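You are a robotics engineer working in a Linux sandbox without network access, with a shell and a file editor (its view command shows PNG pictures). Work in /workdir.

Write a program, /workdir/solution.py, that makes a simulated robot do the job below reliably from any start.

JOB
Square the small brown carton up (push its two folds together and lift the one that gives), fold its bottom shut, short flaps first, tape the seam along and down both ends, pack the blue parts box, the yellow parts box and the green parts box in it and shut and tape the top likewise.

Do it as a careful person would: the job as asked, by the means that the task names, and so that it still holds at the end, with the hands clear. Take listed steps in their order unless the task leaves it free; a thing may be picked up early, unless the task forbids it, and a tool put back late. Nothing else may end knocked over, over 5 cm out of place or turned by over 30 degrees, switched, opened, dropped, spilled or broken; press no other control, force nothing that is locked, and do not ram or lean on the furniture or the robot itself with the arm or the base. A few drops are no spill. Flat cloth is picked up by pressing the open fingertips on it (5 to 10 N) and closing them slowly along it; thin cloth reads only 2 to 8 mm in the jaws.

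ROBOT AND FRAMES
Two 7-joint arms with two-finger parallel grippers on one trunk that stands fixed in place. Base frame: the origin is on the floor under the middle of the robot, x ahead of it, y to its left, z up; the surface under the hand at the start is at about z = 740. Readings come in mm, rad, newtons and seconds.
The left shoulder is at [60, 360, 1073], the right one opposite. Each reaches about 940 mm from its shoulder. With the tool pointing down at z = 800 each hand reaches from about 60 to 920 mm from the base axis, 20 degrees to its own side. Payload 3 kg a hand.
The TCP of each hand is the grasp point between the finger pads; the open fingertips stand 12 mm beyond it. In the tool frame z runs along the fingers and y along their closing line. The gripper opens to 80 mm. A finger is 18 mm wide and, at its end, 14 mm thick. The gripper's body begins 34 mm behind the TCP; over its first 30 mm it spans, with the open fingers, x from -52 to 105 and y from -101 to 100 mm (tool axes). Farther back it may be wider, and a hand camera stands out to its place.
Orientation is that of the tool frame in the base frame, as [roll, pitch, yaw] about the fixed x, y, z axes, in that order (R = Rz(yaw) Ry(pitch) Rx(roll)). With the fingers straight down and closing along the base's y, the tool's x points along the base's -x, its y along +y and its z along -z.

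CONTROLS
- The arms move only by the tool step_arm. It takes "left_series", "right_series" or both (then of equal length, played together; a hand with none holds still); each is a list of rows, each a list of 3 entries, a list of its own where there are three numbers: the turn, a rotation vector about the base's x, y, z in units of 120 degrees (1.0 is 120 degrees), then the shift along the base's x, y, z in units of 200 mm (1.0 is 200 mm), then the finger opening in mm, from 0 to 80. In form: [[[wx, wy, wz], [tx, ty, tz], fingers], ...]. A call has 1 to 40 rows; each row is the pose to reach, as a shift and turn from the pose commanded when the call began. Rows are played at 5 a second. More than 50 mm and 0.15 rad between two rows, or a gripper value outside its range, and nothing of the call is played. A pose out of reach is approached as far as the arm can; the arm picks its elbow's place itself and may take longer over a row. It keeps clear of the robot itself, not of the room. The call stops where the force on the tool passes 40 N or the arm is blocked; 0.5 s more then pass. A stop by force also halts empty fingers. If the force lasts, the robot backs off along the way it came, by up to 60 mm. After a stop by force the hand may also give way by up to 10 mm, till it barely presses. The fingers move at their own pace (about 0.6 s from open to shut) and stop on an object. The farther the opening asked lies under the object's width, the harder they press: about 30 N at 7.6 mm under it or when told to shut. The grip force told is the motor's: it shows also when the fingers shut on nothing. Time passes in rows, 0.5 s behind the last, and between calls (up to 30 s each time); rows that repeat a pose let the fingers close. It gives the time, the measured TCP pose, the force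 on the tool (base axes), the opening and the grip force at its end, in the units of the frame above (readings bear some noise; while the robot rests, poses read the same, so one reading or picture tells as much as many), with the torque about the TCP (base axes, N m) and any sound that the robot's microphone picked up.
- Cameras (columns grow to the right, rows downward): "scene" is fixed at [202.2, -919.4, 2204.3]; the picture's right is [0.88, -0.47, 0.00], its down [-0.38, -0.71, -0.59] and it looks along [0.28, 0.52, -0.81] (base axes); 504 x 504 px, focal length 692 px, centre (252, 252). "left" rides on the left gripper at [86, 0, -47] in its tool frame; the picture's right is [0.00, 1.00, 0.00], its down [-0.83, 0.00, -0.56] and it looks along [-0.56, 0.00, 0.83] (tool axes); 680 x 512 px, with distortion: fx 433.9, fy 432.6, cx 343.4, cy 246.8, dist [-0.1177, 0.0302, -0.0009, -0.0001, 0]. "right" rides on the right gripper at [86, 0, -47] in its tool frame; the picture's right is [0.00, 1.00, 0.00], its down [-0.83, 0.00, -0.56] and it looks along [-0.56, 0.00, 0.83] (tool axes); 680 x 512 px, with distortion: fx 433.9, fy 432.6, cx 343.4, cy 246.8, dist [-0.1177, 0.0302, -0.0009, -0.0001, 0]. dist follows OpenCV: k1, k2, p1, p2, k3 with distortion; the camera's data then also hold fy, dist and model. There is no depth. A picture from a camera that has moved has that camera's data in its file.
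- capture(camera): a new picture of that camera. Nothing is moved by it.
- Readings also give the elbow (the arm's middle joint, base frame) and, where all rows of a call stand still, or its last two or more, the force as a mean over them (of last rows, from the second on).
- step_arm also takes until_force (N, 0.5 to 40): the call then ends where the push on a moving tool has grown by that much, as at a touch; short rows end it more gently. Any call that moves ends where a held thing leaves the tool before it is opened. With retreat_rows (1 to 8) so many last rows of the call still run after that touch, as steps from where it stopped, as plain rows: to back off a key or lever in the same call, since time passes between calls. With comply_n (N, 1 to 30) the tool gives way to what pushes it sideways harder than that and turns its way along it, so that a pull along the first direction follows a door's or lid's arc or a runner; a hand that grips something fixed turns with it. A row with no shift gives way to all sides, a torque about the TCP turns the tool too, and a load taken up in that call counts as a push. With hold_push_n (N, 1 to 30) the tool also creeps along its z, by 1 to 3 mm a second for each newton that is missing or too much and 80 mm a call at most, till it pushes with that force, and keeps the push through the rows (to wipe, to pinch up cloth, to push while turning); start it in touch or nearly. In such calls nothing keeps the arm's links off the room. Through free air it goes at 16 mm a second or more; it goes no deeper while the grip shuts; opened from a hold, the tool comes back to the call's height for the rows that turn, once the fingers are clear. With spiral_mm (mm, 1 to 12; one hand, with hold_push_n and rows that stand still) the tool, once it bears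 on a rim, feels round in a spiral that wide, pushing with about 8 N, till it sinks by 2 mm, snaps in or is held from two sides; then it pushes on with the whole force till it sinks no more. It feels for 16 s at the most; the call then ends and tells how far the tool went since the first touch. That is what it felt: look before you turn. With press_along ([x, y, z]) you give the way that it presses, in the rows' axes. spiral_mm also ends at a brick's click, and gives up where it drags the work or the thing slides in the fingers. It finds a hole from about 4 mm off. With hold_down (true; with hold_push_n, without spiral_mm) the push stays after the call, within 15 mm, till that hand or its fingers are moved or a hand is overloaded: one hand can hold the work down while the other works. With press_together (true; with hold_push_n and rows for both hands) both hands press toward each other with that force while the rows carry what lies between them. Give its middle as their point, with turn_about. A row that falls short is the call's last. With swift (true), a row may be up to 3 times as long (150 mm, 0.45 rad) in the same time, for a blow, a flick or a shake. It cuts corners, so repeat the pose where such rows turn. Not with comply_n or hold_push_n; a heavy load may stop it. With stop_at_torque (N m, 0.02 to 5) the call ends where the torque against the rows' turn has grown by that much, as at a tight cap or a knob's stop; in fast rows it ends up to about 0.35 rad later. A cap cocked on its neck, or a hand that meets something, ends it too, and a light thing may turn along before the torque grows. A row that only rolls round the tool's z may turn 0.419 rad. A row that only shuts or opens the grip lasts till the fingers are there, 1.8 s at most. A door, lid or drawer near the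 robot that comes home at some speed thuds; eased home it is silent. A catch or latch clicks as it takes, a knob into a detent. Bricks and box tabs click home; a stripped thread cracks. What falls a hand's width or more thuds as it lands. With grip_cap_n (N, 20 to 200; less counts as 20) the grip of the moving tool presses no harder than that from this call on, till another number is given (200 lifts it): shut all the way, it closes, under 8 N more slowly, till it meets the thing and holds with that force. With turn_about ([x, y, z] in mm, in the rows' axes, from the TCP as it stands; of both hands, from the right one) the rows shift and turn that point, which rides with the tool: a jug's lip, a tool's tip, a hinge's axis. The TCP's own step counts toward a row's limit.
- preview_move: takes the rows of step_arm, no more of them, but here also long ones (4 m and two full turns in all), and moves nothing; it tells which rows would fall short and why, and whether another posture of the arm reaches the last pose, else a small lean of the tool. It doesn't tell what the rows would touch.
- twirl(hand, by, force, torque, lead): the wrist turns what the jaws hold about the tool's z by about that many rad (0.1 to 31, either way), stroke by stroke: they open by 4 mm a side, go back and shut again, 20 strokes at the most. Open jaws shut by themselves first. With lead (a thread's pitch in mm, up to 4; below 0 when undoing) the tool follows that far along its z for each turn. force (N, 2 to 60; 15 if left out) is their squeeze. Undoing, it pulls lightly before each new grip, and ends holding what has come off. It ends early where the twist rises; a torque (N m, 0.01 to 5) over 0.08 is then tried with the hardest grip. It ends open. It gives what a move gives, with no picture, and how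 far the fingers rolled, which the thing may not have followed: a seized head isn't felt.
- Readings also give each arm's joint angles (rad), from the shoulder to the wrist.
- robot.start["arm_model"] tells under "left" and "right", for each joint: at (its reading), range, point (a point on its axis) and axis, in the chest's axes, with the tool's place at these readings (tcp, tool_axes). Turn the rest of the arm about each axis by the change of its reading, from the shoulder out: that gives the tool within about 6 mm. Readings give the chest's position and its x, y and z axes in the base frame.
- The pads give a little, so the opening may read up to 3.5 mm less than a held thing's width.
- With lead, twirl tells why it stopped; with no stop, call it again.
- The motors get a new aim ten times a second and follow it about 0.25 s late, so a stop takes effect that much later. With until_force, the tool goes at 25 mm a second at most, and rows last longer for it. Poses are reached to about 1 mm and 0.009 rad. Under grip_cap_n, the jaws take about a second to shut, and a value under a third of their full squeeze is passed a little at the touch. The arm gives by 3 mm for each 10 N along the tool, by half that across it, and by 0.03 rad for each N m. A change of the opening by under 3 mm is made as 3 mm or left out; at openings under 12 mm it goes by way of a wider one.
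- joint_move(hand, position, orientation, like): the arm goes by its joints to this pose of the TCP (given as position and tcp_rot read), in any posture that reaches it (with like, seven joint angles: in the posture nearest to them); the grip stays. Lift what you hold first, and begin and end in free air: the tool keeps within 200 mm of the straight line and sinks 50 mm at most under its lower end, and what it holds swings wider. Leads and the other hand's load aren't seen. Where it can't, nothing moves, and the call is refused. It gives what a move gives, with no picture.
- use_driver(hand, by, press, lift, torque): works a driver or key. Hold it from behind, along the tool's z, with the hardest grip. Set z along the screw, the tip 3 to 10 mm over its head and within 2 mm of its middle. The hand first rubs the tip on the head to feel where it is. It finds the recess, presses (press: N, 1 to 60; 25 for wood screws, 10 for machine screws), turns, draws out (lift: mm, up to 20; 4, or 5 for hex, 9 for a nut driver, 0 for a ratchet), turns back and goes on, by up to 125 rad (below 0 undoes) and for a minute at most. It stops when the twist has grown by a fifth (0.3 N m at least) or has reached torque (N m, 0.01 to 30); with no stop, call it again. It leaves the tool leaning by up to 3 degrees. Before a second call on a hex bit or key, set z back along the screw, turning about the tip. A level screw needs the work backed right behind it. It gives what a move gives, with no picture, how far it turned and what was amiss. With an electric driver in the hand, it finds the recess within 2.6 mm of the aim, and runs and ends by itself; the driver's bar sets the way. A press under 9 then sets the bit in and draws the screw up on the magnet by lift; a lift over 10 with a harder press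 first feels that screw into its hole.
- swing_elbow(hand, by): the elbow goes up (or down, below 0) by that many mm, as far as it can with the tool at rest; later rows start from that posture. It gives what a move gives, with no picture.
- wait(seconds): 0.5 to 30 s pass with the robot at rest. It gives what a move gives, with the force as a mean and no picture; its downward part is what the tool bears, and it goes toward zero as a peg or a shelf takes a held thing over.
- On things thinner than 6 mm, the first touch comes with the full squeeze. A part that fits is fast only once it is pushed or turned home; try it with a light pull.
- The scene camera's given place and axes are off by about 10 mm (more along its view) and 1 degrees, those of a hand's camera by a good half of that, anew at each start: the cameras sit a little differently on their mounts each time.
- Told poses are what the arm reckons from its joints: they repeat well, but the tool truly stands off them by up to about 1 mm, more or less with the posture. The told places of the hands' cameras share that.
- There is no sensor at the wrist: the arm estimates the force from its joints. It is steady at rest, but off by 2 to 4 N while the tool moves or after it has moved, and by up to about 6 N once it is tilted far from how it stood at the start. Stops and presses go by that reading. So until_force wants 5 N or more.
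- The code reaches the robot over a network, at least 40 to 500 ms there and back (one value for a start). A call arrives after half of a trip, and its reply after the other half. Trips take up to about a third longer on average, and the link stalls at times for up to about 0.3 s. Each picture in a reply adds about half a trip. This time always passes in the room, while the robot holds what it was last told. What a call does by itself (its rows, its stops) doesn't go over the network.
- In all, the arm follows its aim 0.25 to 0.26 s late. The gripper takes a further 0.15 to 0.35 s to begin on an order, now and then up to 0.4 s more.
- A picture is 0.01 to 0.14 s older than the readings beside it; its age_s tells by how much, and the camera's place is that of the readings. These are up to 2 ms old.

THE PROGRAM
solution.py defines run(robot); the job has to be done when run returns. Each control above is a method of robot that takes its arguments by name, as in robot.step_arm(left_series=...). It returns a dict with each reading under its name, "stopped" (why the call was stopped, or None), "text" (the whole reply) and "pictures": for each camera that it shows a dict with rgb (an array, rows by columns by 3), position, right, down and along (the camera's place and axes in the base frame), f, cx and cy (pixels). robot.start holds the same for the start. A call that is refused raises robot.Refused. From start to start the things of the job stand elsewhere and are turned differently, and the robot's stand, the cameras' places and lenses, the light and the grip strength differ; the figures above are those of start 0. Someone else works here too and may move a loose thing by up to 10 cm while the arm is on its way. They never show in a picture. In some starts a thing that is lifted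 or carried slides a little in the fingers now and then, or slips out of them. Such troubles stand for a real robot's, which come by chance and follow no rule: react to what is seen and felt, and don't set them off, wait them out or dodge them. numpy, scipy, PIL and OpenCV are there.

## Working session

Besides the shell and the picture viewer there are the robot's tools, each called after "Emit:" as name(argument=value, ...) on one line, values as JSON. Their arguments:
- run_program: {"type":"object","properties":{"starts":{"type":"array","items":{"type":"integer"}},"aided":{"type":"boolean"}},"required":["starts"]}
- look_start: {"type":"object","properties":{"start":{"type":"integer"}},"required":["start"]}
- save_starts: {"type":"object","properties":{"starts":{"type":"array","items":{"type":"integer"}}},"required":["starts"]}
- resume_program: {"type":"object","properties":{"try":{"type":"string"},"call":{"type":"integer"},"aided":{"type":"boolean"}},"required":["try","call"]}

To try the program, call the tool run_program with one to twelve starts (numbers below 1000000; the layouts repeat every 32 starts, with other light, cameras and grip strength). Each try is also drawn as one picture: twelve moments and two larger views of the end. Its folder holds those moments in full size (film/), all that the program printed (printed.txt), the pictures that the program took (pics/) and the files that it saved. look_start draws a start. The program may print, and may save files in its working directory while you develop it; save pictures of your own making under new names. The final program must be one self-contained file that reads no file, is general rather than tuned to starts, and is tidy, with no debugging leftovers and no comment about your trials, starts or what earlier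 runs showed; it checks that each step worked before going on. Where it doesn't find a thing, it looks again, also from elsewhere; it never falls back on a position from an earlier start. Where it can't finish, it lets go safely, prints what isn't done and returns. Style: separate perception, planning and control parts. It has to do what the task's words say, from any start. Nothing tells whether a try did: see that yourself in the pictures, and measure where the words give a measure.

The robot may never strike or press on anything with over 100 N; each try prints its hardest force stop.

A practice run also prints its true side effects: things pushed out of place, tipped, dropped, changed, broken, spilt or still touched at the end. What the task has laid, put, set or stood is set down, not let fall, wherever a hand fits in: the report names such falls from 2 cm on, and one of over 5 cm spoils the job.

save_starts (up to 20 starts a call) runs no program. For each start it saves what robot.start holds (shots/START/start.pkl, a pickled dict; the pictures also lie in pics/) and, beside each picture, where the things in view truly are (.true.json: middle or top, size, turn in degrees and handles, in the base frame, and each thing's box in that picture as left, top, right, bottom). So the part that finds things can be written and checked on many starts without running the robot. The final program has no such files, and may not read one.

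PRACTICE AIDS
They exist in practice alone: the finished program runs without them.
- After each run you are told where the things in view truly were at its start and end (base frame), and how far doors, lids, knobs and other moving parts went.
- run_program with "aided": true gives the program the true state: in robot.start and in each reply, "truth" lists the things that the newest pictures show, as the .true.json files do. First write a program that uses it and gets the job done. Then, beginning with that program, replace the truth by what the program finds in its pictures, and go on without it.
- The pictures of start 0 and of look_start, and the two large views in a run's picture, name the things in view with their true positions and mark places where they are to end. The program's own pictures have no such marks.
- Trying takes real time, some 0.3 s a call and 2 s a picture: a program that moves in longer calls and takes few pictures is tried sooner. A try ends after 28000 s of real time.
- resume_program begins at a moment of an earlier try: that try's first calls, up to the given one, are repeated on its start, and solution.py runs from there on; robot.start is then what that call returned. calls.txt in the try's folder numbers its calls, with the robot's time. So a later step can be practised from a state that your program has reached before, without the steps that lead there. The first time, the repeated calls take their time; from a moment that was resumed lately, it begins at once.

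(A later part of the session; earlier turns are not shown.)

```bash
cd /workdir; cat src/4_plan.py
```

```text
# ======================================================================================
# Planning
# ======================================================================================

SHOULDERS = {'left': vec(60, 360, 0), 'right': vec(60, -360, 0)}
SHOULDER_HEIGHT, ARM_LENGTH, WRIST_BEHIND, WRIST_BESIDE = 1073.0, 716.0, 207.0, 88.0
# How far from its shoulder a hand works with ease on the table.
UPRIGHT_REACH, LEANING_REACH = 778.0, 850.0
STATION_XY, STATION_YAW = (670.0, -210.0), 80.0
PARKED = {'left': Pose((480, 380, 1080), spin=-20), 'right': Pose((450, -560, 1080))}
PARKED_JOINTS = {'left': (0.0, -0.39, -0.04, 2.46, -0.02, 1.08, -0.38),
                 'right': (-0.47, -0.34, 0.0, 2.41, 0.0, 1.07, -0.47)}

# Poses of the left and the right hand from which the whole table is seen, and shifts of them for another look.
SURVEY = [(Pose((500, 110, 1080)), Pose((500, -260, 1080))),
          (Pose((560, 40, 1030), spin=25), Pose((520, -520, 1080), spin=10)),
          (Pose((520, 280, 1070), spin=-30), Pose((600, -340, 1040), spin=-50)),
          (Pose((640, 240, 1060), spin=-85), Pose((650, -520, 1060), spin=75)),
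          (Pose.leaning((690, 170, 1040), -30, 15, -140), Pose.leaning((720, -420, 1040), 20, 15, 135)),
          (Pose.leaning((690, 90, 1050), 0, 34, -180), Pose.leaning((690, -300, 1050), 0, 34, 180))]
SURVEY_SHIFTS = (vec(0, 0, 0), vec(-30, -90, 30), vec(-10, 90, 10))


def reach_left(hand, pose, shifts=0):
    """How much of the arm's length is left at a pose that is moved by each of these shifts."""
    axis = pose.R[:, 2]
    back = SHOULDERS[hand] + SHOULDER_HEIGHT * Z - (pose.p + shifts - WRIST_BEHIND * axis)
    return ARM_LENGTH - np.hypot(back @ axis, np.linalg.norm(np.cross(back, axis), axis=-1) - WRIST_BESIDE)


def station(rim, opening=88, flaps=(0, 0, 0, 0)):
    return Carton((*STATION_XY, rim), STATION_YAW, opening, flaps)


def headroom(carton):
    """The height from which on a hand, and a parts box in it, pass over the carton."""
    if carton.p[2] == TABLE:
        return TABLE + 160 + 90 * sin(carton.opening)
    return carton.p[2] + 155


# The gun as discs (middle, radius, height), and where the right hand comes near it (x, y, height of its underside).
GUN_DISCS = [(GUN_HUB, 58, 54), (vec(178, -33, 0), 16, 54)] + [(x * X, 10, 43) for x in range(-114, 14, 12)]
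SQUARING_ZONES = [((-95, 115), (-345, -280), 50), ((-20, 40), (-422, -345), 45), ((-30, 50), (-335, -290), 0)]
CLAMP_ZONES = [((-200, -80), (-35, 35), 20)]


def gun_room(gun, frame, zones):
    """How much room the lying gun leaves to some zones of a frame."""
    gaps = []
    for (middle, radius, height), (x, y, underside) in itertools.product(GUN_DISCS, zones):
        if height > underside:
            spot, (low, high) = frame.local(gun.points(middle))[:2], np.transpose([x, y])
            gaps.append(np.linalg.norm(spot - np.clip(spot, low, high)) - radius)
    return min(gaps)


def drawn_in(gun, by):
    """The gun, slid toward the right shoulder."""
    return Gun(gun.p + by * unit(SHOULDERS['right'] - gun.p * (1, 1, 0)), gun.yaw, gun.tipped)


def gun_in_reach(gun):
    """The place nearest to the gun's at which the right hand can take it from straight above."""
    excess = np.linalg.norm((gun.p - SHOULDERS['right'])[:2]) - UPRIGHT_REACH
    return gun if excess < 0 else drawn_in(gun, excess + 14)


def gun_rest(home):
    """Where to keep the gun while it is needed: near its home, in reach, and clear of turning the carton over."""
    places = [gun_in_reach(Gun(home.p - aside * Y, home.yaw)) for aside in range(0, 121, 15)]
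    return next((place for place in places if gun_room(place, station(RIM_UPRIGHT), CLAMP_ZONES) > 15), places[-1])


def handle_pose(gun, back, above=0.0):
    """The right hand's pose on the gun's handle, `back` from the usual place."""
    return gun.pose(gun.tilt @ (-back * X) + above * Z)


def tipping_way(gun, back=0, side=-1, most=36):
    """The right hand's way to tip the gun over its left (1) or right (-1) edge."""
    pivot = vec(0, GUN_PLATE * side, TABLE - gun.p[2])
    arm = gun.local(handle_pose(gun, back).p) - pivot
    return [gun.pose(pivot + turn(-angle * side * X) @ arm + angle / 5 * Z, -90 * side, angle)
            for angle in range(0, most + 1, 6)]


def lifting_way(gun):
    """The right hand's way to lift the gun, whose weight would turn it in the jaws if it were lifted flat.

    It is drawn in as far as the leaning hand needs, and tipped while the table still bears it.
    """
    way = tipping_way(drawn_in(gun, max(20 - reach_left('right', tipping_way(gun)[-1]), 0)))
    return [*way, way[-1] + 60 * Z]


GUN_OVER_BRINK = Gun((BRINK + 57, -498), 20, 2)


class Righting:
    """The right hand's ways to roll a tipped gun back by a quarter turn and to leave it, and how it should lie then.

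    From an edge the gun soon drops onto its plate by itself. From its back it has to be rolled all the way, by
    the end of its handle and out over the brink, where the hand has room to go level and to let the handle down.
    """

    def __init__(self, gun, rest):
        side, on_back = int(np.sign(gun.tipped)), gun.tipped == 2
        self.back, most, let_down = (95, 90, 30) if on_back else (45, 36, 0)
        start = GUN_OVER_BRINK if on_back else Gun(rest.points((0, 45 - 30 * side, 0)), rest.yaw, side)
        self.way = tipping_way(start, self.back, side, most)
        low = self.way[-1] + -let_down * Z
        self.way_off = [low, low + -70 * low.R[:, 2]]
        self.end = Gun(start.points(side * (GUN_PLATE + start.p[2] - TABLE) * Y), start.yaw, gun.tipped - side)


def squaring_place(flat, gun):
    """Where the flat carton has to lie: its bottom flaps out over the table's edge, its right fold clear of the gun."""
    hinge = flat.points((-WALL_HEIGHT / 2, LEFT_FOLD, 0))[0]
    if 570 < hinge < 600 and abs(flat.yaw) < 7 and -310 < flat.p[1] < 20 and gun_room(gun, flat, SQUARING_ZONES) > 7:
        return flat
    places = [Frame((588 + WALL_HEIGHT / 2, y, TABLE), 0) for y in range(-300, 11, 10)]
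    crowding = lambda place: max(16 - gun_room(gun, place, SQUARING_ZONES), 0)
    return min(places, key=lambda place: abs(place.p[1] - flat.p[1]) + 20 * crowding(place))


def beyond(start, goal, extra):
    """A frame a little past the goal, to make up for what the arm and the fingertips give."""
    turning = np.clip(goal.yaw - start.yaw, -1, 1)
    return Frame(goal.p + extra * unit(goal.p - start.p), goal.yaw + 0.4 * extra * turning)


def slide_pose(flat, above):
    """The right hand's pose with its open fingers on the middle of the flat carton."""
    return flat.pose((0, -85, 13.3 + above), by=TIP)


# The tube is opened slowly at first, and a little past square, since it springs back.
SQUARING_ANGLES = (3, 4, 5, 6.5, 8, 10, 12, *range(15, 94, 3), 95, 92, 89.5)


def squaring_pose(flat, angle):
    """The right hand's pose that keeps the right fold pressed in while the tube is open by `angle`."""
    inward = np.interp(angle, [2, 8, 12, 30, 41, 60, 90], [15, 15, 11, 11, 6, 5, 5])
    down = np.interp(angle, [2, 41, 90], [3.3, 4, 7])
    return flat.pose((10, -131 - SHORT_WALL * cos(angle) + inward, 18.9 + SHORT_WALL * sin(angle) - down), spin=90)


def stop_pose(flat, angle):
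    """The left hand's pose that backs the left fold, giving room to the rising wall."""
    room = max(0, np.interp(angle, [60, 90], [43, 48]) - 49 / np.tan(np.radians(angle)))
    return flat.pose((-10, LEFT_FOLD + 6 + room, np.interp(angle, [50, 60], [13.4, 15])), -90, 1.5, -90)


def prop_pose(lying, angle, clear=0.0):
    """The left hand's pose that folds the lying tube's left bottom flap in by `angle`."""
    hinge = vec(-WALL_HEIGHT / 2, HALF_LENGTH, 61)
    face = hinge + 60 * vec(-cos(angle), -sin(angle), 0) + clear * vec(-sin(angle), cos(angle), 0)
    return lying.pose(face + 14 * Y, 0, 86, -180, by=TIP)


def pinch_pose(centre, pitch, yaw, back=0.0):
    """The left hand's pose on the back bottom flap of a tube that is pitched from standing to lying."""
    grasp = vec(HALF_WIDTH, 50, WALL_HEIGHT / 2 + LONG_HINGE + FLAP - 23 + back)
    return Pose.leaning(centre + turn(yaw * Z) @ turn(-pitch * Y) @ grasp, yaw, pitch, yaw - 90)


def watch_pose(carton, hand):
    """A pose from which the hand's camera sees the standing carton's flaps and one of its long walls."""
    return carton.pose((280, 20, 210), -180, 70, 0) if hand == 'left' else carton.pose((-135, 0, 265), 0, 55, -180)


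def short_flap_pose(carton, end, angle, above=0.0):
    """The right hand's pose with its shut fingers on the edge of a short flap."""
    if angle <= 90:
        reach = FLAP + above - np.interp(angle, [15, 40, 60], [4, 1, 0])
        along, up = reach * sin(angle), reach * cos(angle) + CARD / 2 * sin(angle)
    else:
        along, up = (FLAP - 14) * sin(angle) + 14, (FLAP - 14) * cos(angle) + CARD / 2
    return carton.pose((-25, end * (HALF_LENGTH - along), up), 0, 10, -180, by=TIP_FAR_SIDE)


def short_hold_pose(carton, up):
    """The right hand's pose with an open finger on each short flap, leaning clear of the left long flap."""
    return carton.pose((-11, 0, up + CARD / 2), 0, 28, -180, by=TIP_FAR_SIDE)


def long_flap_pose(carton, side, angle, above=0.0):
    """The left hand's pose with its shut fingers on the edge of a long flap, at the near end."""
    reach = FLAP + above - np.interp(angle, [15, 40, 60], [5, 2, 0])
    across = HALF_WIDTH - (reach - 4) * sin(angle)
    up = LONG_HINGE + reach * cos(angle) + CARD / 2 * sin(angle)
    return carton.pose((side * across, 95, up), -90, 70, -270, by=TIP_FAR_SIDE)


def long_hold_pose(carton, up):
    """The left hand's pose with an open finger on each long flap, at the near end."""
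    return carton.pose((0, 88, up + LONG_HINGE + CARD / 2), -90, 70, -270, by=TIP_FAR_SIDE)


def side_hold_pose(carton, up):
    """The left hand's pose on the shut left flap, beside the way of the gun."""
    return carton.pose((62, 30, up + LONG_HINGE + CARD / 2), -180, 55, -180, by=TIP_CAMERA_SIDE)


# The right hand's poses with the gun: where it waits, and its ways to the carton and from it.
GUN_WAITS = Pose.leaning((580, -500, 1000), 85, 42, -10)
GUN_COMES, GUN_LEAVES = Pose.leaning((680, -420, 1120), 80, 60, -55), Pose.leaning((520, -440, 1130), 80, 50, -70)
# The roller's way: its middle along the seam and up, and the slope of the gun's handle. It leads
# up the far wall, along the seam and down the near wall, and swings wide of the two corners.
# On the walls it goes ever deeper, which keeps the push up as the handle turns in the jaws.
TAPE_START = (-158, -62, 86)
UP_FAR_WALL = [(-112, -62, 86), (-104, -34, 86), (-96, -6, 86)]
OVER_FAR_CORNER = [(-134, -1, 87), (-134, 14, 89), (-126, 22, 90), (-114, 22, 90), (-114, 15, 90)]
SEAM_MIDDLE, SEAM_END = (0, 15, 90), (121, 15, 90)
OVER_NEAR_CORNER = [(131, 21, 88), (144, 19, 80), (146, 10, 45), (144, -2, 30)]
DOWN_NEAR_WALL = [(126, -2, 22), (120, -24, 22), (114, -46, 22)]
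TEAR_OFF = [(160, -56, 45), (215, -40, 72)]
# How far the arm gives when the roller bears on the seam as it should.
SEAM_GIVE = 5.6
# The most that the hand leans to make up for a gun that has sagged in the fingers.
MOST_SAG = 15.0


class GunHold:
    """How the gun sits in the right hand: how wide its handle looked when it was taken, its sag and its shift."""

    def __init__(self, widths, along):
        self.widths, self.sag, self.shift = widths, 0.0, along * X

    def hand_poses(self, *poses):
        """The poses that bring the gun to where these would, if it sat just as it should."""
        axes = [pose.R @ turn(-self.sag * Y) for pose in poses]
        return [Pose.from_matrix(pose.p - R @ self.shift, R, pose.spin) for pose, R in zip(poses, axes)]


SEAM_SPOTS = np.array([(0, y, LONG_HINGE + CARD) for y in range(-110, 111, 10)], float)


def tail_spots(end):
    return np.array([(0, end * (HALF_LENGTH + CARD / 2), -down) for down in range(8, 45, 4)], float)


def tail_view_way(carton, end):
    """The right hand's way to where its camera sees the tape on an end wall."""
    if end > 0:
        return [Pose((600, -400, 1100), spin=20), Pose((470, -220, 1080)),
                carton.pose((0, HALF_LENGTH + 84, 50), -90, 25, -90)]
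    return [Pose((640, -380, 1100), spin=40), carton.pose((0, -HALF_LENGTH, 140), spin=90),
            carton.pose((0, -HALF_LENGTH, 36), spin=90)]


def gun_way(carton, marks):
    """The right hand's poses that take the gun's roller through these marks."""
    spots = [vec(*marks[0])]
    for a, b in zip(np.array(marks, float), np.array(marks[1:], float)):
        step = 4 if max(a[1], b[1]) < 10 else 7
        count = int(np.ceil(max(np.linalg.norm(b[:2] - a[:2]) / step, abs(b[2] - a[2]) / 4)))
        spots += list(np.linspace(a, b, count + 1)[1:])
    return [carton.pose((0, along, up), 0, 90, -90 - slope, by=ROLLER) for along, up, slope in spots]


CLAMP_DEPTH, CLAMP_LEAN, CLAMP_SQUEEZE = 75.0, 78.0, 9.0


def clamp_poses(centre, yaw, rolled, clear=-CLAMP_SQUEEZE, lean=CLAMP_LEAN):
    """Both hands' poses on the long walls of a carton that has been rolled over by `rolled`.

    Leaning hands bear on the upper edges of their fingertips.
    """
    frame, wall = Frame(centre, yaw), HALF_WIDTH + CARD / 2 + clear
    by, up = (TIP, 0) if lean == 90 else (TIP_CAMERA_SIDE if rolled > 90 else TIP_FAR_SIDE, 9)
    return {'left': frame.pose((wall, 0, up), -180, lean, -180 + rolled, by=by),
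            'right': frame.pose((-wall, 0, up), 0, lean, -rolled, by=by)}


def together(steps):
    return {hand: [step[hand] for step in steps] for hand in HANDS}


def raising_way(start, yaw, aloft, new_yaw):
    """The hands' ways that raise the clamped carton, coming level as they leave the table."""
    return together([clamp_poses(start + t * (aloft - start), yaw + t * (new_yaw - yaw), 0,
                                 lean=np.interp(t, [0.2, 1], [CLAMP_LEAN, 90])) for t in np.linspace(0, 1, 11)[1:]])


def rolling_way(aloft, yaw):
    return together([clamp_poses(aloft, yaw, rolled, lean=90) for rolled in range(5, 181, 5)])


def lowering_way(aloft, end, yaw):
    """The hands' ways that lower the carton once it is rolled over, leaning again to keep clear of the table."""
    return together([clamp_poses(aloft + t * (end - aloft), yaw, 180, lean=np.interp(t, [0, 0.7], [90, CLAMP_LEAN]))
                     for t in np.linspace(0, 1, 13)[1:]])


GRASP_DEPTH, GRASP_OFFSET = 7.0, 7.0
HAND_MIDDLE = 26.5


def grasp_pose(box, spin, above=0.0):
    return Frame(box.p, spin).pose((GRASP_OFFSET, 0, box.size[2] - GRASP_DEPTH + above))


# How far along the seam, and with what roll, the hand gets to either end of the carton that it
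# nearly fills. Rolled toward the far end, the forearm would soon meet the near flap.
PACKING = {1: (26.0, 14.0), -1: (-18.0, -3.0), 0: (0.0, 2.0)}


def packing_pose(carton, height, along, roll):
    """The right hand's pose in the open carton; `height` is over the table."""
    return carton.pose((HAND_MIDDLE, along, TABLE + height - carton.p[2]), 90, roll, 0)


def inside_view_pose(carton):
    return carton.pose((50, 0, 215), 180, 18, 0)


MIDDLE_SPIN = {'left': -59.0, 'right': 59.0}


def leaning_poses(hand, box, margins):
    """Poses with the shut fingers on top of a box, each as near to the robot as a margin from its edges allows.

    The hand leans away from its shoulder, no more than its fingertips still grip at.
    """
    out = (box.p - SHOULDERS[hand]) * (1, 1, 0)
    lean, half_turn = np.interp(np.linalg.norm(out), [740, 880, 920], [8, 42, 44]), np.copysign(180, MIDDLE_SPIN[hand])
    for margin in margins:
        free = np.append(np.maximum(box.size[:2] / 2 - margin, 0), 0)
        spot = Frame(box.points(np.clip(-150 * unit(out) @ box.R, -free, free)), heading(out))
        yield spot.pose(box.size[2] * Z, 0, lean, half_turn, by=TIP_FAR_SIDE)


def upright_poses(hand, box, spots):
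    """Poses with the shut fingers straight down on these spots of a box's top, with any spin."""
    middle = heading(box.p - SHOULDERS[hand]) + MIDDLE_SPIN[hand]
    for spot, spin in itertools.product(spots, sorted(range(-140, 141, 10), key=abs)):
        yield Pose(box.points(spot) + box.size[2] * Z + TIP, spin=middle + spin)


def firm_drag_poses(hand, box):
    """The poses that drag a box surely, the handiest first."""
    yield from leaning_poses(hand, box, np.linspace(box.size[:2] / 2, (17, 22), 9))
    yield from upright_poses(hand, box, [(0, 0, 0)])


def edge_drag_poses(hand, box):
    """The poses for a box that is all but out of reach, or close by the carton. It may come only a little way."""
    yield from leaning_poses(hand, box, np.linspace((15, 19), (3, 3), 9))
    for share in np.linspace(0.2, 1, 5):
        yield from upright_poses(hand, box, share * rectangle(*box.size[:2] / 2 - 4))


STEP_COSTS, DRAG_ROOM = vec(0, 1, 2, 5, 6), 7.0
HAND_OUTLINE = np.array([(x, side * y, 0) for x, y in ((-105, 30), (-70, 30), (-29, 102), (29, 102), (52, 45), (0, 60))
                         for side in (1, -1)], float)
LEANING_OUTLINE = np.array([(x, y, 0) for x in (-20, 60, 140, 220) for y in (-102, 0, 102)], float)
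FINGER_MARKS = np.array([(x, side * y, 0) for x in (-16, 0, 16) for y in (35, 46) for side in (1, -1)], float)


class Room:
    """How far places on the table are from a set of outlines."""

    def __init__(self, outlines, taken=None):
        self.distance = map_distances(outlines, taken)

    def around(self, places, yaws, shape):
        """The room left round the points of a shape that is put at each place with each yaw."""
        c, s = cos(yaws)[..., None], sin(yaws)[..., None]
        turned = np.stack([c * shape[:, 0] - s * shape[:, 1], s * shape[:, 0] + c * shape[:, 1]], -1)
        cells = np.clip(map_cells(places[..., None, :2] + turned), 0, np.subtract(MAP_SHAPE, 1))
        return self.distance[cells[..., 0], cells[..., 1]].min(-1)


class BoxPlanner:
    """Finds the fewest drags and lifts that get the parts boxes to where the hands can take them.

    `lying` and `standing` are the outlines of what is low and what is tall on the table now,
    `needed` those of the room that later steps need, and `later` that of the carton to be packed.
    """

    def __init__(self, clutter, lying, standing, needed, later):
        behind = rectangle((905, 1200), 900)
        self.clutter, self.fixed, self.brink = clutter, [*lying, *standing], Room([rectangle((0, BRINK), 900)])
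        self.tall, self.tall_later = Room([*standing, behind]), Room([later, behind])
        self.upright, self.upright_later = Room(standing), Room([later])
        self.needed, self.known = Room(needed), {}
        self.places = np.array([(x, y, TABLE) for x in range(584, 880, 12) for y in range(-150, 340, 12)], float)

    def spins(self, hand, places, yaws, tall):
        """The spin with which the hand can take a box from above; not a number where it cannot."""
        out = places - SHOULDERS[hand]
        middle = heading(out) + MIDDLE_SPIN[hand]
        first = middle + wrap(yaws - middle, 180)
        spins = np.full(np.shape(first), np.nan)
        for spin in (first - np.copysign(180, first - middle), first):
            fits = (abs(spin - middle) < 148) & (tall.around(places, spin, HAND_OUTLINE + GRASP_OFFSET * X) > 10)
            spins = np.where(fits & (np.hypot(out[..., 0], out[..., 1]) < UPRIGHT_REACH), spin, spins)
        return spins

    def spin(self, hand, box):
        return float(self.spins(hand, box.p, np.array(box.yaw), self.tall))

    def drag_room(self, hand, pose, shifts):
        """The room that the hand has with this pose, moved by each of the shifts; none where it does not reach."""
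        room, outline = (self.upright, LEANING_OUTLINE) if pose.swing.any() else (self.tall, HAND_OUTLINE)
        return (reach_left(hand, pose, shifts) > 0) * room.around(pose.p + shifts, np.array(pose.spin), outline)

    def roomy_poses(self, poses, box):
        """For each hand that can have any of these poses on the box, the first with ample room or else the roomiest."""
        best = {hand: max(poses(hand, box), key=lambda pose: min(self.drag_room(hand, pose, 0), 25)) for hand in HANDS}
        return {hand: pose for hand, pose in best.items() if self.drag_room(hand, pose, 0) > DRAG_ROOM}

    def drag_poses(self, box):
        """The hands that can drag this box, each with its pose."""
        key = *box.p, box.yaw
            self.known[key] = self.roomy_poses(firm_drag_poses, box) or self.roomy_poses(edge_drag_poses, box)

    def steps_left(self, places, yaws, size):
        """How many moves a box at each place needs before the right hand can pack it; over 2 if it cannot stay."""
        can = lambda hand, tall: ~np.isnan(self.spins(hand, places, yaws, tall))
        aside = self.needed.around(places, yaws, over_rectangle(*size[:2] / 2)) > 4
        out = (places - SHOULDERS['left'])[..., :2]
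        near = np.linalg.norm(out, axis=-1) < LEANING_REACH
        near &= self.upright_later.around(places, heading(-out), LEANING_OUTLINE) > 15
        return np.select([aside & can('right', self.tall_later), aside & can('left', self.tall_later), aside & near,
                          can('left', self.tall) | can('right', self.tall)], [0, 1, 2, 3], 4)

    def room(self, boxes, colour):
        clutter = self.clutter & (Room([boxes[colour].outline()]).distance > 6)
        return Room(self.fixed + [box.outline() for other, box in boxes.items() if other != colour], clutter)

    def fingers_fit(self, boxes, colour):
        box = boxes[colour]
        others = Room([other.outline() for name, other in boxes.items() if name != colour], self.clutter)
        return others.around(box.p, np.array(box.yaw), FINGER_MARKS) > 4

    def need(self, boxes, colour):
        box = boxes[colour]
        steps = int(self.steps_left(box.p, np.array(box.yaw), box.size))
        return steps if self.fingers_fit(boxes, colour) else max(steps, 2)

    def prospects(self, yaw, size):
        """For a box with this yaw at each of the places: the steps left, and the hands that can put it there."""
        key = round(yaw), size[1]
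            yaws = np.full(len(self.places), yaw)
            shifted = [self.places + 8 * way for way in (X, -X, Y, -Y)]
            self.known[key] = (np.max([self.steps_left(places, yaws, size) for places in shifted], 0),
                               {hand: ~np.isnan(self.spins(hand, self.places, yaws, self.tall)) for hand in HANDS})

    def some_move(self, boxes, colour, liking):
        """The best move of one box, as (cost, kind, hand, the box afterwards), given a liking for one direction."""
        box, room, places = boxes[colour], self.room(boxes, colour), self.places
        outline = over_rectangle(*box.size[:2] / 2)
        takers = [hand for hand in HANDS if not np.isnan(self.spin(hand, box))]
        options = []
        if takers and self.fingers_fit(boxes, colour):
            options += [('lift', hand, yaw, self.prospects(yaw, box.size)[1][hand])
                       for hand in takers for yaw in np.arange(0.0, 180, 30)]
        else:
            shifts = np.linspace(0.1, 1, 8)[:, None, None] * (places - box.p)
            squeeze = min(9, room.around(box.p, np.array(box.yaw), outline) - 3)
            free = room.around(box.p + shifts, np.array(box.yaw), outline).min(0) > max(squeeze, 1)
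            options += [('drag', hand, box.yaw, free & (self.drag_room(hand, pose, shifts).min(0) > DRAG_ROOM))
                        for hand, pose in self.drag_poses(box).items()]
        found = []
        for kind, hand, yaw, fits in options:
            gaps = np.minimum(*(own.around(places, np.array(yaw), outline) for own in (room, self.brink)))
            cost = np.where(fits & (gaps > 11), np.interp(gaps, [11, 25, 45], [1.9, 1.25, 1]), np.inf)
            cramped = room.around(places, np.array(yaw), FINGER_MARKS) < 8
            rank = cost + STEP_COSTS[self.prospects(yaw, box.size)[0]] + cramped + (places - box.p) @ liking
            best = rank.argmin()
            found.append((rank[best], (cost[best], kind, hand, Box(places[best], yaw, box.size))))
        rank, move = min(found, key=lambda entry: entry[0], default=(np.inf, None))
        return move if np.isfinite(rank) else None

    def plan(self, boxes, allowed):
        """Moves, as (colour, kind, hand, box), after which no box needs more steps than it is allowed."""
        dice, best, least = np.random.default_rng(0), None, 18.0
        for attempt in range(400):
            state, moves, spent = dict(boxes), [], 0.0
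            for _ in range(12):
                needs = {colour: self.need(state, colour) for colour in state}
                over = [colour for colour, most in allowed.items() if needs[colour] > most]
                if not over and spent + 0.9 * sum(needs.values()) < least:
                    best, least = moves, spent + 0.9 * sum(needs.values())
                if not over or spent + len(over) > least:
                    break
                colour = dice.choice(over if dice.random() < 0.65 else list(state))
                move = self.some_move(state, colour, np.append(dice.normal(0, dice.choice([1 / 300, 1 / 60]), 2), 0))
                if move:
                    state[colour], spent = move[3], spent + move[0]
                    moves.append((colour, *move[1:]))
            if best is not None and attempt >= 20 * len(best):
                break
        if best is None:
            raise DeadEnd('there is no way to get the parts boxes within reach')
        return best


def footprint(carton, margin):
    return carton.points(rectangle(HALF_WIDTH + margin, HALF_LENGTH + margin))


def clamp_room(carton):
    """The room beside the carton that the left hand needs to turn it over."""
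    return carton.points(rectangle((HALF_WIDTH + 35, HALF_WIDTH + 112), 36))


def clearing_planner(clutter, flat, place):
    """The planner for the time when the carton still lies flat, and is to be squared up at `place`."""
    outline, carton = rectangle(138, (RIGHT_FOLD, LEFT_FOLD)), station(RIM_BOTTOM_UP)
    needed = [hull(flat.points(outline), place.points(outline)), place.points(rectangle((-250, 25), (0, 190))),
              place.points(rectangle((0, 150), (0, 150))), footprint(carton, 30),
              clamp_room(carton.moved((-5, -14, 0)))]
    return BoxPlanner(clutter, [flat.points(outline)], [], needed, footprint(carton, 8))


def turning_planner(clutter, carton):
    goal = station(RIM_UPRIGHT)
    needed = [clamp_room(carton), hull(footprint(carton, 15), footprint(goal, 15))]
    return BoxPlanner(clutter, [], [footprint(carton, 4)], needed, footprint(goal, 8))


def packing_planner(clutter, carton):
    return BoxPlanner(clutter, [], [footprint(carton, 4)], [], footprint(carton, 4))
```

```bash
cd /workdir; cat src/5_job.py | sed -n 1,360p
```

```text
# ======================================================================================
# The job
# ======================================================================================

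SHUT = dict.fromkeys(range(4), 90)
PATIENCE, MOST_STEPS = 12, 90


class Job:
    """Does whichever step the carton's state calls for. Each step ends with a look at what it has done."""

    def __init__(self, robot):
        self.arms = Arms(robot)
        self.eyes = Eyes(robot, self.arms)
        self.carton = self.gun = self.gun_home = self.gun_hold = self.clutter = None
        self.boxes, self.taped, self.just_taped = dict.fromkeys(COLOURS), set(), False
        # Whether all things have to be found anew, and the step that puts down what is held.
        self.unsure, self.put_down = True, None

    def run(self):
        patience = PATIENCE
        for _ in range(MOST_STEPS):
            step = self.next_step()
            if step is None or patience <= 0:
                break
            try:
                step()
            except Exception as trouble:
                self.note(step, trouble)
                patience -= getattr(trouble, 'weight', 1)
                self.let_go()
        self.let_go()
        left = self.not_done()
        print('Not done: ' + '; '.join(left) + '.' if left else 'Done.')

    def next_step(self):
        if self.put_down:
            return self.put_down
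        if self.unsure:
            return self.look_round
        if self.gun.tipped:
            return self.right_gun
        if self.just_taped:
            return self.inspect_tape
        rim, flaps = self.carton.p[2], self.carton.flaps
        if rim == TABLE:
            return self.square_up if self.carton.opening < 65 else self.stand_up
        if rim == RIM_UPRIGHT and self.boxes:
            return self.pack
        if rim in self.taped:
            if not self.gun_is_in_place():
                return self.return_gun
            return self.turn_over if rim == RIM_BOTTOM_UP else None
        if min(flaps[1::2]) < 52 and max(flaps[::2]) < 25:
            return self.fold_short
        return self.fold_long if min(flaps[::2]) < 25 else self.tape_seam

    def not_done(self):
        steps = {'squaring the carton up': self.carton is not None and self.carton.opening > 65,
                 'shutting and taping its bottom': RIM_BOTTOM_UP in self.taped,
                 **{f'packing the {colour} parts box': colour not in self.boxes for colour in COLOURS},
                 'shutting and taping its top': RIM_UPRIGHT in self.taped,
                 'putting the tape gun back': self.gun_is_in_place()}
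        return [step for step, done in steps.items() if not done]

    def note(self, step, trouble):
        """Tell what went wrong. All things have to be found anew, and what has slipped out need not be put down."""
        print(f'Trouble in {step.__name__}: {trouble}.')
        self.unsure = True
        if isinstance(trouble, Slip):
            self.put_down = None

    def let_go(self):
        """Put down what is held and take both hands out of the way."""
        withdrawals = [functools.partial(self.withdraw, hand) for hand in HANDS[::-1]]
        for action in filter(None, [self.put_down, *withdrawals]):
            try:
                action()
            except Exception as trouble:
                self.note(self.let_go, trouble)

    def withdraw(self, hand):
        here = self.arms.aim[hand]
        if here.p[2] < self.headroom():
            on_top = self.carton is not None and TABLE < self.carton.p[2] < here.p[2] + 15
            self.arms.move(**{hand: here + 50 * (Z if on_top else -here.R[:, 2])}, step=15)
        self.park(hand)

    # ---- Getting about ----

    def headroom(self):
        return headroom(self.carton) if self.carton else TABLE + 160

    def high_way(self, hand, pose):
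        here = self.arms.aim[hand]
        return [here + max(self.headroom() - here.p[2], 0) * Z, pose + max(self.headroom() - pose.p[2], 0) * Z, pose]

    def park(self, *hands):
        """Take hands out of the way. An arm that has wound itself up goes the rest of the way by its joints."""
        arms = self.arms
        away = [hand for hand in hands if np.linalg.norm(arms.aim[hand].p - PARKED[hand].p) > 10]
        if away:
            with contextlib.suppress(OutOfReach):
                arms.move(**{hand: self.high_way(hand, PARKED[hand]) for hand in away})
        for hand in hands:
            arms.take_posture(hand, PARKED[hand], PARKED_JOINTS[hand])

    def hover(self, hand, pose):
        """Bring a hand over its work by a high way, with the other one parked."""
        self.park(HANDS[1 - HANDS.index(hand)])
        self.arms.move(**{hand: self.high_way(hand, pose)})

    def turned_like(self, hand, pose):
        here = self.arms.aim[hand]
        return abs(here.spin - pose.spin) < 30 and np.linalg.norm(here.swing - pose.swing) < 50

    # ---- Looking ----

    def look_round(self):
        """Find all things anew, from further places if need be."""
        views, raised = [], 0 if self.carton is None else 80
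        for shift in SURVEY_SHIFTS:
            for left, right in SURVEY:
                self.arms.move(left=left + (shift + raised * Z), right=right + (shift + raised * Z), rest=1)
                views += self.eyes.look(*HANDS)
            views = self.eyes.checked(views)
            carton = find_carton(views, self.carton, RIM_BOTTOM_UP in self.taped)
            gun = self.gun and gun_near(views, self.gun)[1] or find_gun(views)
            if carton and carton.p[2] == RIM_UPRIGHT and self.boxes:
                self.carton = carton
                self.hover('right', inside_view_pose(carton))
                self.look_inside()
            boxes = {colour: box and box_near(views, colour, box)[1] or find_box(views, colour)
                     for colour, box in self.boxes.items()}
            missing = [name for name, thing in {'carton': carton, 'tape gun': gun, **boxes}.items() if thing is None]
            if not missing:
                break
        else:
            raise DeadEnd('not found: ' + ', '.join(missing))
        self.carton, self.gun, self.boxes, self.unsure = carton, gun, boxes, False
        self.gun_home = self.gun_home or gun
        if self.clutter is None:
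            known = [carton_model(TABLE)(*carton_values(carton))]
            known += [box_blocks(box.size, *box.p[:2], box.yaw) for box in boxes.values()]
            self.clutter = map_clutter(views, np.concatenate(known))
        self.park(*HANDS)

    def look_inside(self):
        """Strike the parts boxes that lie in the carton off those that are still to be packed."""
        views = self.eyes.look('right')
        self.boxes = {colour: box for colour, box in self.boxes.items() if not lies_in(views, colour, self.carton)}

    def see_carton(self, *hands, guess=None, load=()):
        carton = fit_carton(self.eyes.look(*hands, load=load), guess or self.carton)[1]
        if carton is None:
            raise Trouble('the carton is not as it should be')
        self.carton = carton
        return carton

    def check_carton(self, *hands):
        if not carton_stays(self.eyes.look(*hands), self.carton):
            raise Trouble('the carton has moved')

    def watch(self, *hands):
        """Bring hands to where their cameras see the standing carton."""
        ways = {}
        for hand in hands:
            pose = watch_pose(self.carton, hand)
            if self.turned_like(hand, pose):
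                ways[hand] = self.high_way(hand, pose)[::2]
            else:
                self.park(hand)
                ways[hand] = [Pose((560, 230, 1130), spin=-20), pose] if hand == 'left' else [pose]
        self.arms.move(**ways)

    def see_box(self, hand, colour):
        """Look at a parts box again. True if it lies where it was taken to be."""
        box = self.boxes[colour]
        found = box_near(self.eyes.look(hand), colour, box)[1]
        if found is None:
            self.arms.move(**{hand: self.arms.aim[hand] + 120 * Z})
            found = box_near(self.eyes.look(hand), colour, box)[1]
        if found is None:
            raise Trouble(f'the {colour} parts box is not where it was')
        self.boxes[colour] = found
        return np.linalg.norm(found.p - box.p) < 10 and abs(wrap(found.yaw - box.yaw, 180)) < 12

    # ---- Squaring up ----

    def square_up(self):
        for extra in (6, 8, 11, 15, 20):
            place = squaring_place(self.carton, self.gun)
            self.arrange(clearing_planner(self.clutter, self.carton, place), dict.fromkeys(COLOURS, 2))
            self.park(*HANDS)
            if place is self.carton:
                self.push_folds()
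                return self.prop()
            self.slide_carton(place, extra)
        raise Trouble('the flat carton does not slide into place')

    def slide_carton(self, place, extra):
        arms, flat = self.arms, self.carton
        arms.move(left=Pose((500, flat.p[1] + 190, 1040), spin=-30), right=[80, slide_pose(flat, 250)])
        flat = self.see_carton(*HANDS)
        arms.move(right=slide_pose(flat, 25))
        self.check_carton('left')
        arms.move(right=slide_pose(flat, 10))
        arms.move(right=slide_pose(flat, -6), step=6, rest=1, touching=True)
        arms.move(right=slide_pose(beyond(flat, place, extra), -6), step=10, swing=2, rest=1, touching=True)
        arms.move(right=[slide_pose(place, 5), slide_pose(place, 250)])
        self.see_carton(*HANDS, guess=Carton(place.p, place.yaw, flat.opening))

    def push_folds(self):
        """Push the two folds together and lift the right one, which gives."""
        arms, flat = self.arms, self.carton
        wide = lambda above: {'left': stop_pose(flat, flat.opening) + (11 * flat.R[:, 1] + above * Z),
                              'right': squaring_pose(flat, flat.opening) + (-26 * flat.R[:, 1] + above * Z)}
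        arms.move(left=[12, wide(110)['left']], right=[30, wide(110)['right']])
        flat = self.see_carton(*HANDS)
        arms.move(**wide(30), step=20)
        self.check_carton(*HANDS)
        arms.move(**wide(8), step=11)
        arms.move(**wide(0), step=2.5)
        arms.move(left=stop_pose(flat, flat.opening), right=squaring_pose(flat, flat.opening),
                  step=4, rest=2, touching=True)
        angles = [angle for angle in SQUARING_ANGLES if angle > flat.opening]
        arms.move(left=[stop_pose(flat, angle) for angle in angles],
                  right=[squaring_pose(flat, angle) for angle in angles], touching=True)

    def prop(self):
        """Bend one short flap in while the right hand holds the tube square, so that it stays open."""
        arms, lying = self.arms, Carton(self.carton.p, self.carton.yaw, 89)
        arms.move(left=[lying.pose((-20, 200, 130), spin=-90), 0, lying.pose((-130, 200, 200), 20, 50, -130),
                        lying.pose((-230, 90, 190), 0, 86, -180)])
        self.carton = lying
        lying = self.see_carton('left')
        arms.move(left=[prop_pose(lying, 0, 15) + vec(-50, 0, 60), prop_pose(lying, 0, 15)])
        arms.move(left=[prop_pose(lying, angle, -3) for angle in range(0, 91, 6)], step=6, rest=2, touching=True)
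        arms.move(left=[prop_pose(lying, 60, 10), prop_pose(lying, 30, 25), lying.pose((-200, 80, 70), 0, 86, -180),
                        lying.pose((-230, 50, 190), 0, 88, -180)], step=20)
        corner = arms.aim['right']
        arms.move(right=[corner + 9 * Z, corner + vec(0, -15, 45)], step=5)
        arms.move(right=[80, lying.pose((-60, -220, 330), spin=55)])
        self.see_carton(*HANDS, guess=Carton(lying.p, lying.yaw, 85, (0, 42, 0, 0)))

    def stand_up(self):
        """Take the lying tube by its upper bottom flap and stand it on its top flaps."""
        arms, lying = self.arms, self.carton
        centre, yaw = lying.points((0, -SHORT_WALL / 2 * cos(lying.opening), HALF_WIDTH + CARD / 2)), lying.yaw
        arms.move(left=[40, lying.pose((-230, 50, 190), 0, 88, -180), pinch_pose(centre, 90, yaw, 50)],
                  right=lying.pose((-60, -220, 330), spin=55))
        self.check_carton('right')
        arms.move(left=pinch_pose(centre, 90, yaw), step=15)
        self.put_down = self.release_flap
        if not 1.5 < arms.grip('left', 0) < 7:
            raise Trouble('the flap is not in the fingers')
        self.park('right')
        goal = station(RIM_BOTTOM_UP, 82, lying.flaps)
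        aloft, middle = vec(560, -190, 935), goal.p - WALL_HEIGHT / 2 * Z
        way = [pinch_pose(centre + 70 * Z, 90, yaw), pinch_pose(aloft, 90, yaw)]
        way += [pinch_pose(aloft, 90 * (1 - t), yaw + (goal.yaw - yaw) * t) for t in np.linspace(0, 1, 22)]
        arms.move(left=way + [pinch_pose(middle + 50 * Z, 0, goal.yaw)], step=20)
        self.carton = goal
        arms.move(left=pinch_pose(middle + 28 * Z, 0, goal.yaw), step=8)
        self.release_flap()
        self.watch(*HANDS)
        self.see_carton(*HANDS)

    def release_flap(self):
        arms, self.put_down = self.arms, None
        if arms.gap('left') > 1.5:
            arms.move(left=arms.aim['left'] + -45 * Z, step=3, touching=True, until_force=5)
        arms.grip('left', 30)
        arms.move(left=arms.aim['left'] + -50 * arms.aim['left'].R[:, 2])

    # ---- Folding ----

    def fold_short(self):
        """Bend a short flap well past shut, since it springs back."""
        arms, carton = self.arms, self.carton
        end = -1 if carton.flaps[SHORT_FLAP[-1]] < 52 else 1
        self.watch(*HANDS)
        arms.move(right=[0, short_flap_pose(carton, end, 0, 70), short_flap_pose(carton, end, 0, 15)])
        self.check_carton('left')
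        arms.move(right=short_flap_pose(carton, end, 0), step=5, rest=1, touching=True)
        arms.move(right=[short_flap_pose(carton, end, angle) for angle in range(4, 121, 4)], rest=2, touching=True)
        arms.move(right=arms.aim['right'] + 140 * Z, step=15)
        arms.opening['right'] = 80
        self.watch(*HANDS)
        self.see_carton(*HANDS, guess=carton.with_flaps({SHORT_FLAP[end]: 75}))

    def bring_left(self, pose):
        """Bring the left hand to a pose over the carton's near end."""
        if not self.turned_like('left', pose):
            self.park('left')
            self.arms.move(left=[Pose((490, 120, 1100), spin=-20), Pose.leaning((470, 0, 1100), 20, 45, -120),
                                 long_flap_pose(self.carton, 1, 0, 40) + 70 * self.carton.R[:, 1]])
        self.arms.move(left=pose)

    def fold_long(self):
        """Bend a long flap shut; the first one while the right hand holds the short flaps down."""
        arms, carton = self.arms, self.carton
        side = 1 if carton.flaps[LONG_FLAP[1]] < 25 else -1
        out = side * carton.R[:, 0]
        bend = lambda first, last: [long_flap_pose(carton, side, angle) for angle in range(first, last + 1, 3)]
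        self.watch('right')
        arms.opening['left'] = 0
        self.bring_left(long_flap_pose(carton, side, 0, 35))
        self.check_carton('right')
        if side == 1:
            arms.move(right=[80, short_hold_pose(carton, 110)])
            arms.move(right=short_hold_pose(carton, -2), step=10, rest=1, touching=True)
        arms.move(left=long_flap_pose(carton, side, 0, 15))
        arms.move(left=long_flap_pose(carton, side, 0), step=5, rest=1, touching=True)
        arms.move(left=bend(3, 60), rest=1, touching=True)
        if side == 1:
            arms.move(right=[short_hold_pose(carton, 20) + -8 * out, short_hold_pose(carton, 130) + -20 * out], step=12)
        arms.move(left=bend(63, 90), rest=2, touching=True)
        pressed = arms.aim['left']
        arms.move(left=[pressed + (45 * Z + 15 * out), pressed + (110 * Z + 15 * out)], step=15)
        self.watch('right')
        self.see_carton(*HANDS, guess=carton.with_flaps({LONG_FLAP[side]: 42, 1: 80, 3: 80}))

    # ---- Taping ----

    def tape_seam(self):
        arms, carton = self.arms, self.carton
        self.watch('right')
        arms.opening['left'] = 80
        self.bring_left(long_hold_pose(carton, 100))
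        arms.move(left=long_hold_pose(carton, 75))
        arms.move(left=long_hold_pose(carton, -13), step=6, rest=2, touching=True)
        self.see_carton(*HANDS, guess=carton.with_flaps(SHUT))
        self.take_gun()
        self.lay_tape()
        self.put_gun()

    def find_gun_near(self, place):
        """The gun as the right hand's camera sees it near a place, from farther off if need be; or None."""
        found = gun_near(self.eyes.look('right'), place)[1]
        if found is None:
            self.arms.move(right=gun_in_reach(place).pose((-30, 0, 280)))
            views = self.eyes.look('right')
            found = gun_near(views, place)[1] or find_gun(views)
        return found

    def see_gun(self):
        """Look at the tape gun again. True if it lies where it was taken to be; if moved, it now belongs there."""
        gun, found = self.gun, self.find_gun_near(self.gun)
        moved = np.inf if found is None else np.linalg.norm(found.p - gun.p)
        if moved > 20 and not gun.tipped:
            self.gun_home = found
        if found is None or found.tipped != gun.tipped:
            raise Trouble('the tape gun is not where it was')
        self.gun = found
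        return moved < 8

    def grasp_gun(self, back):
```

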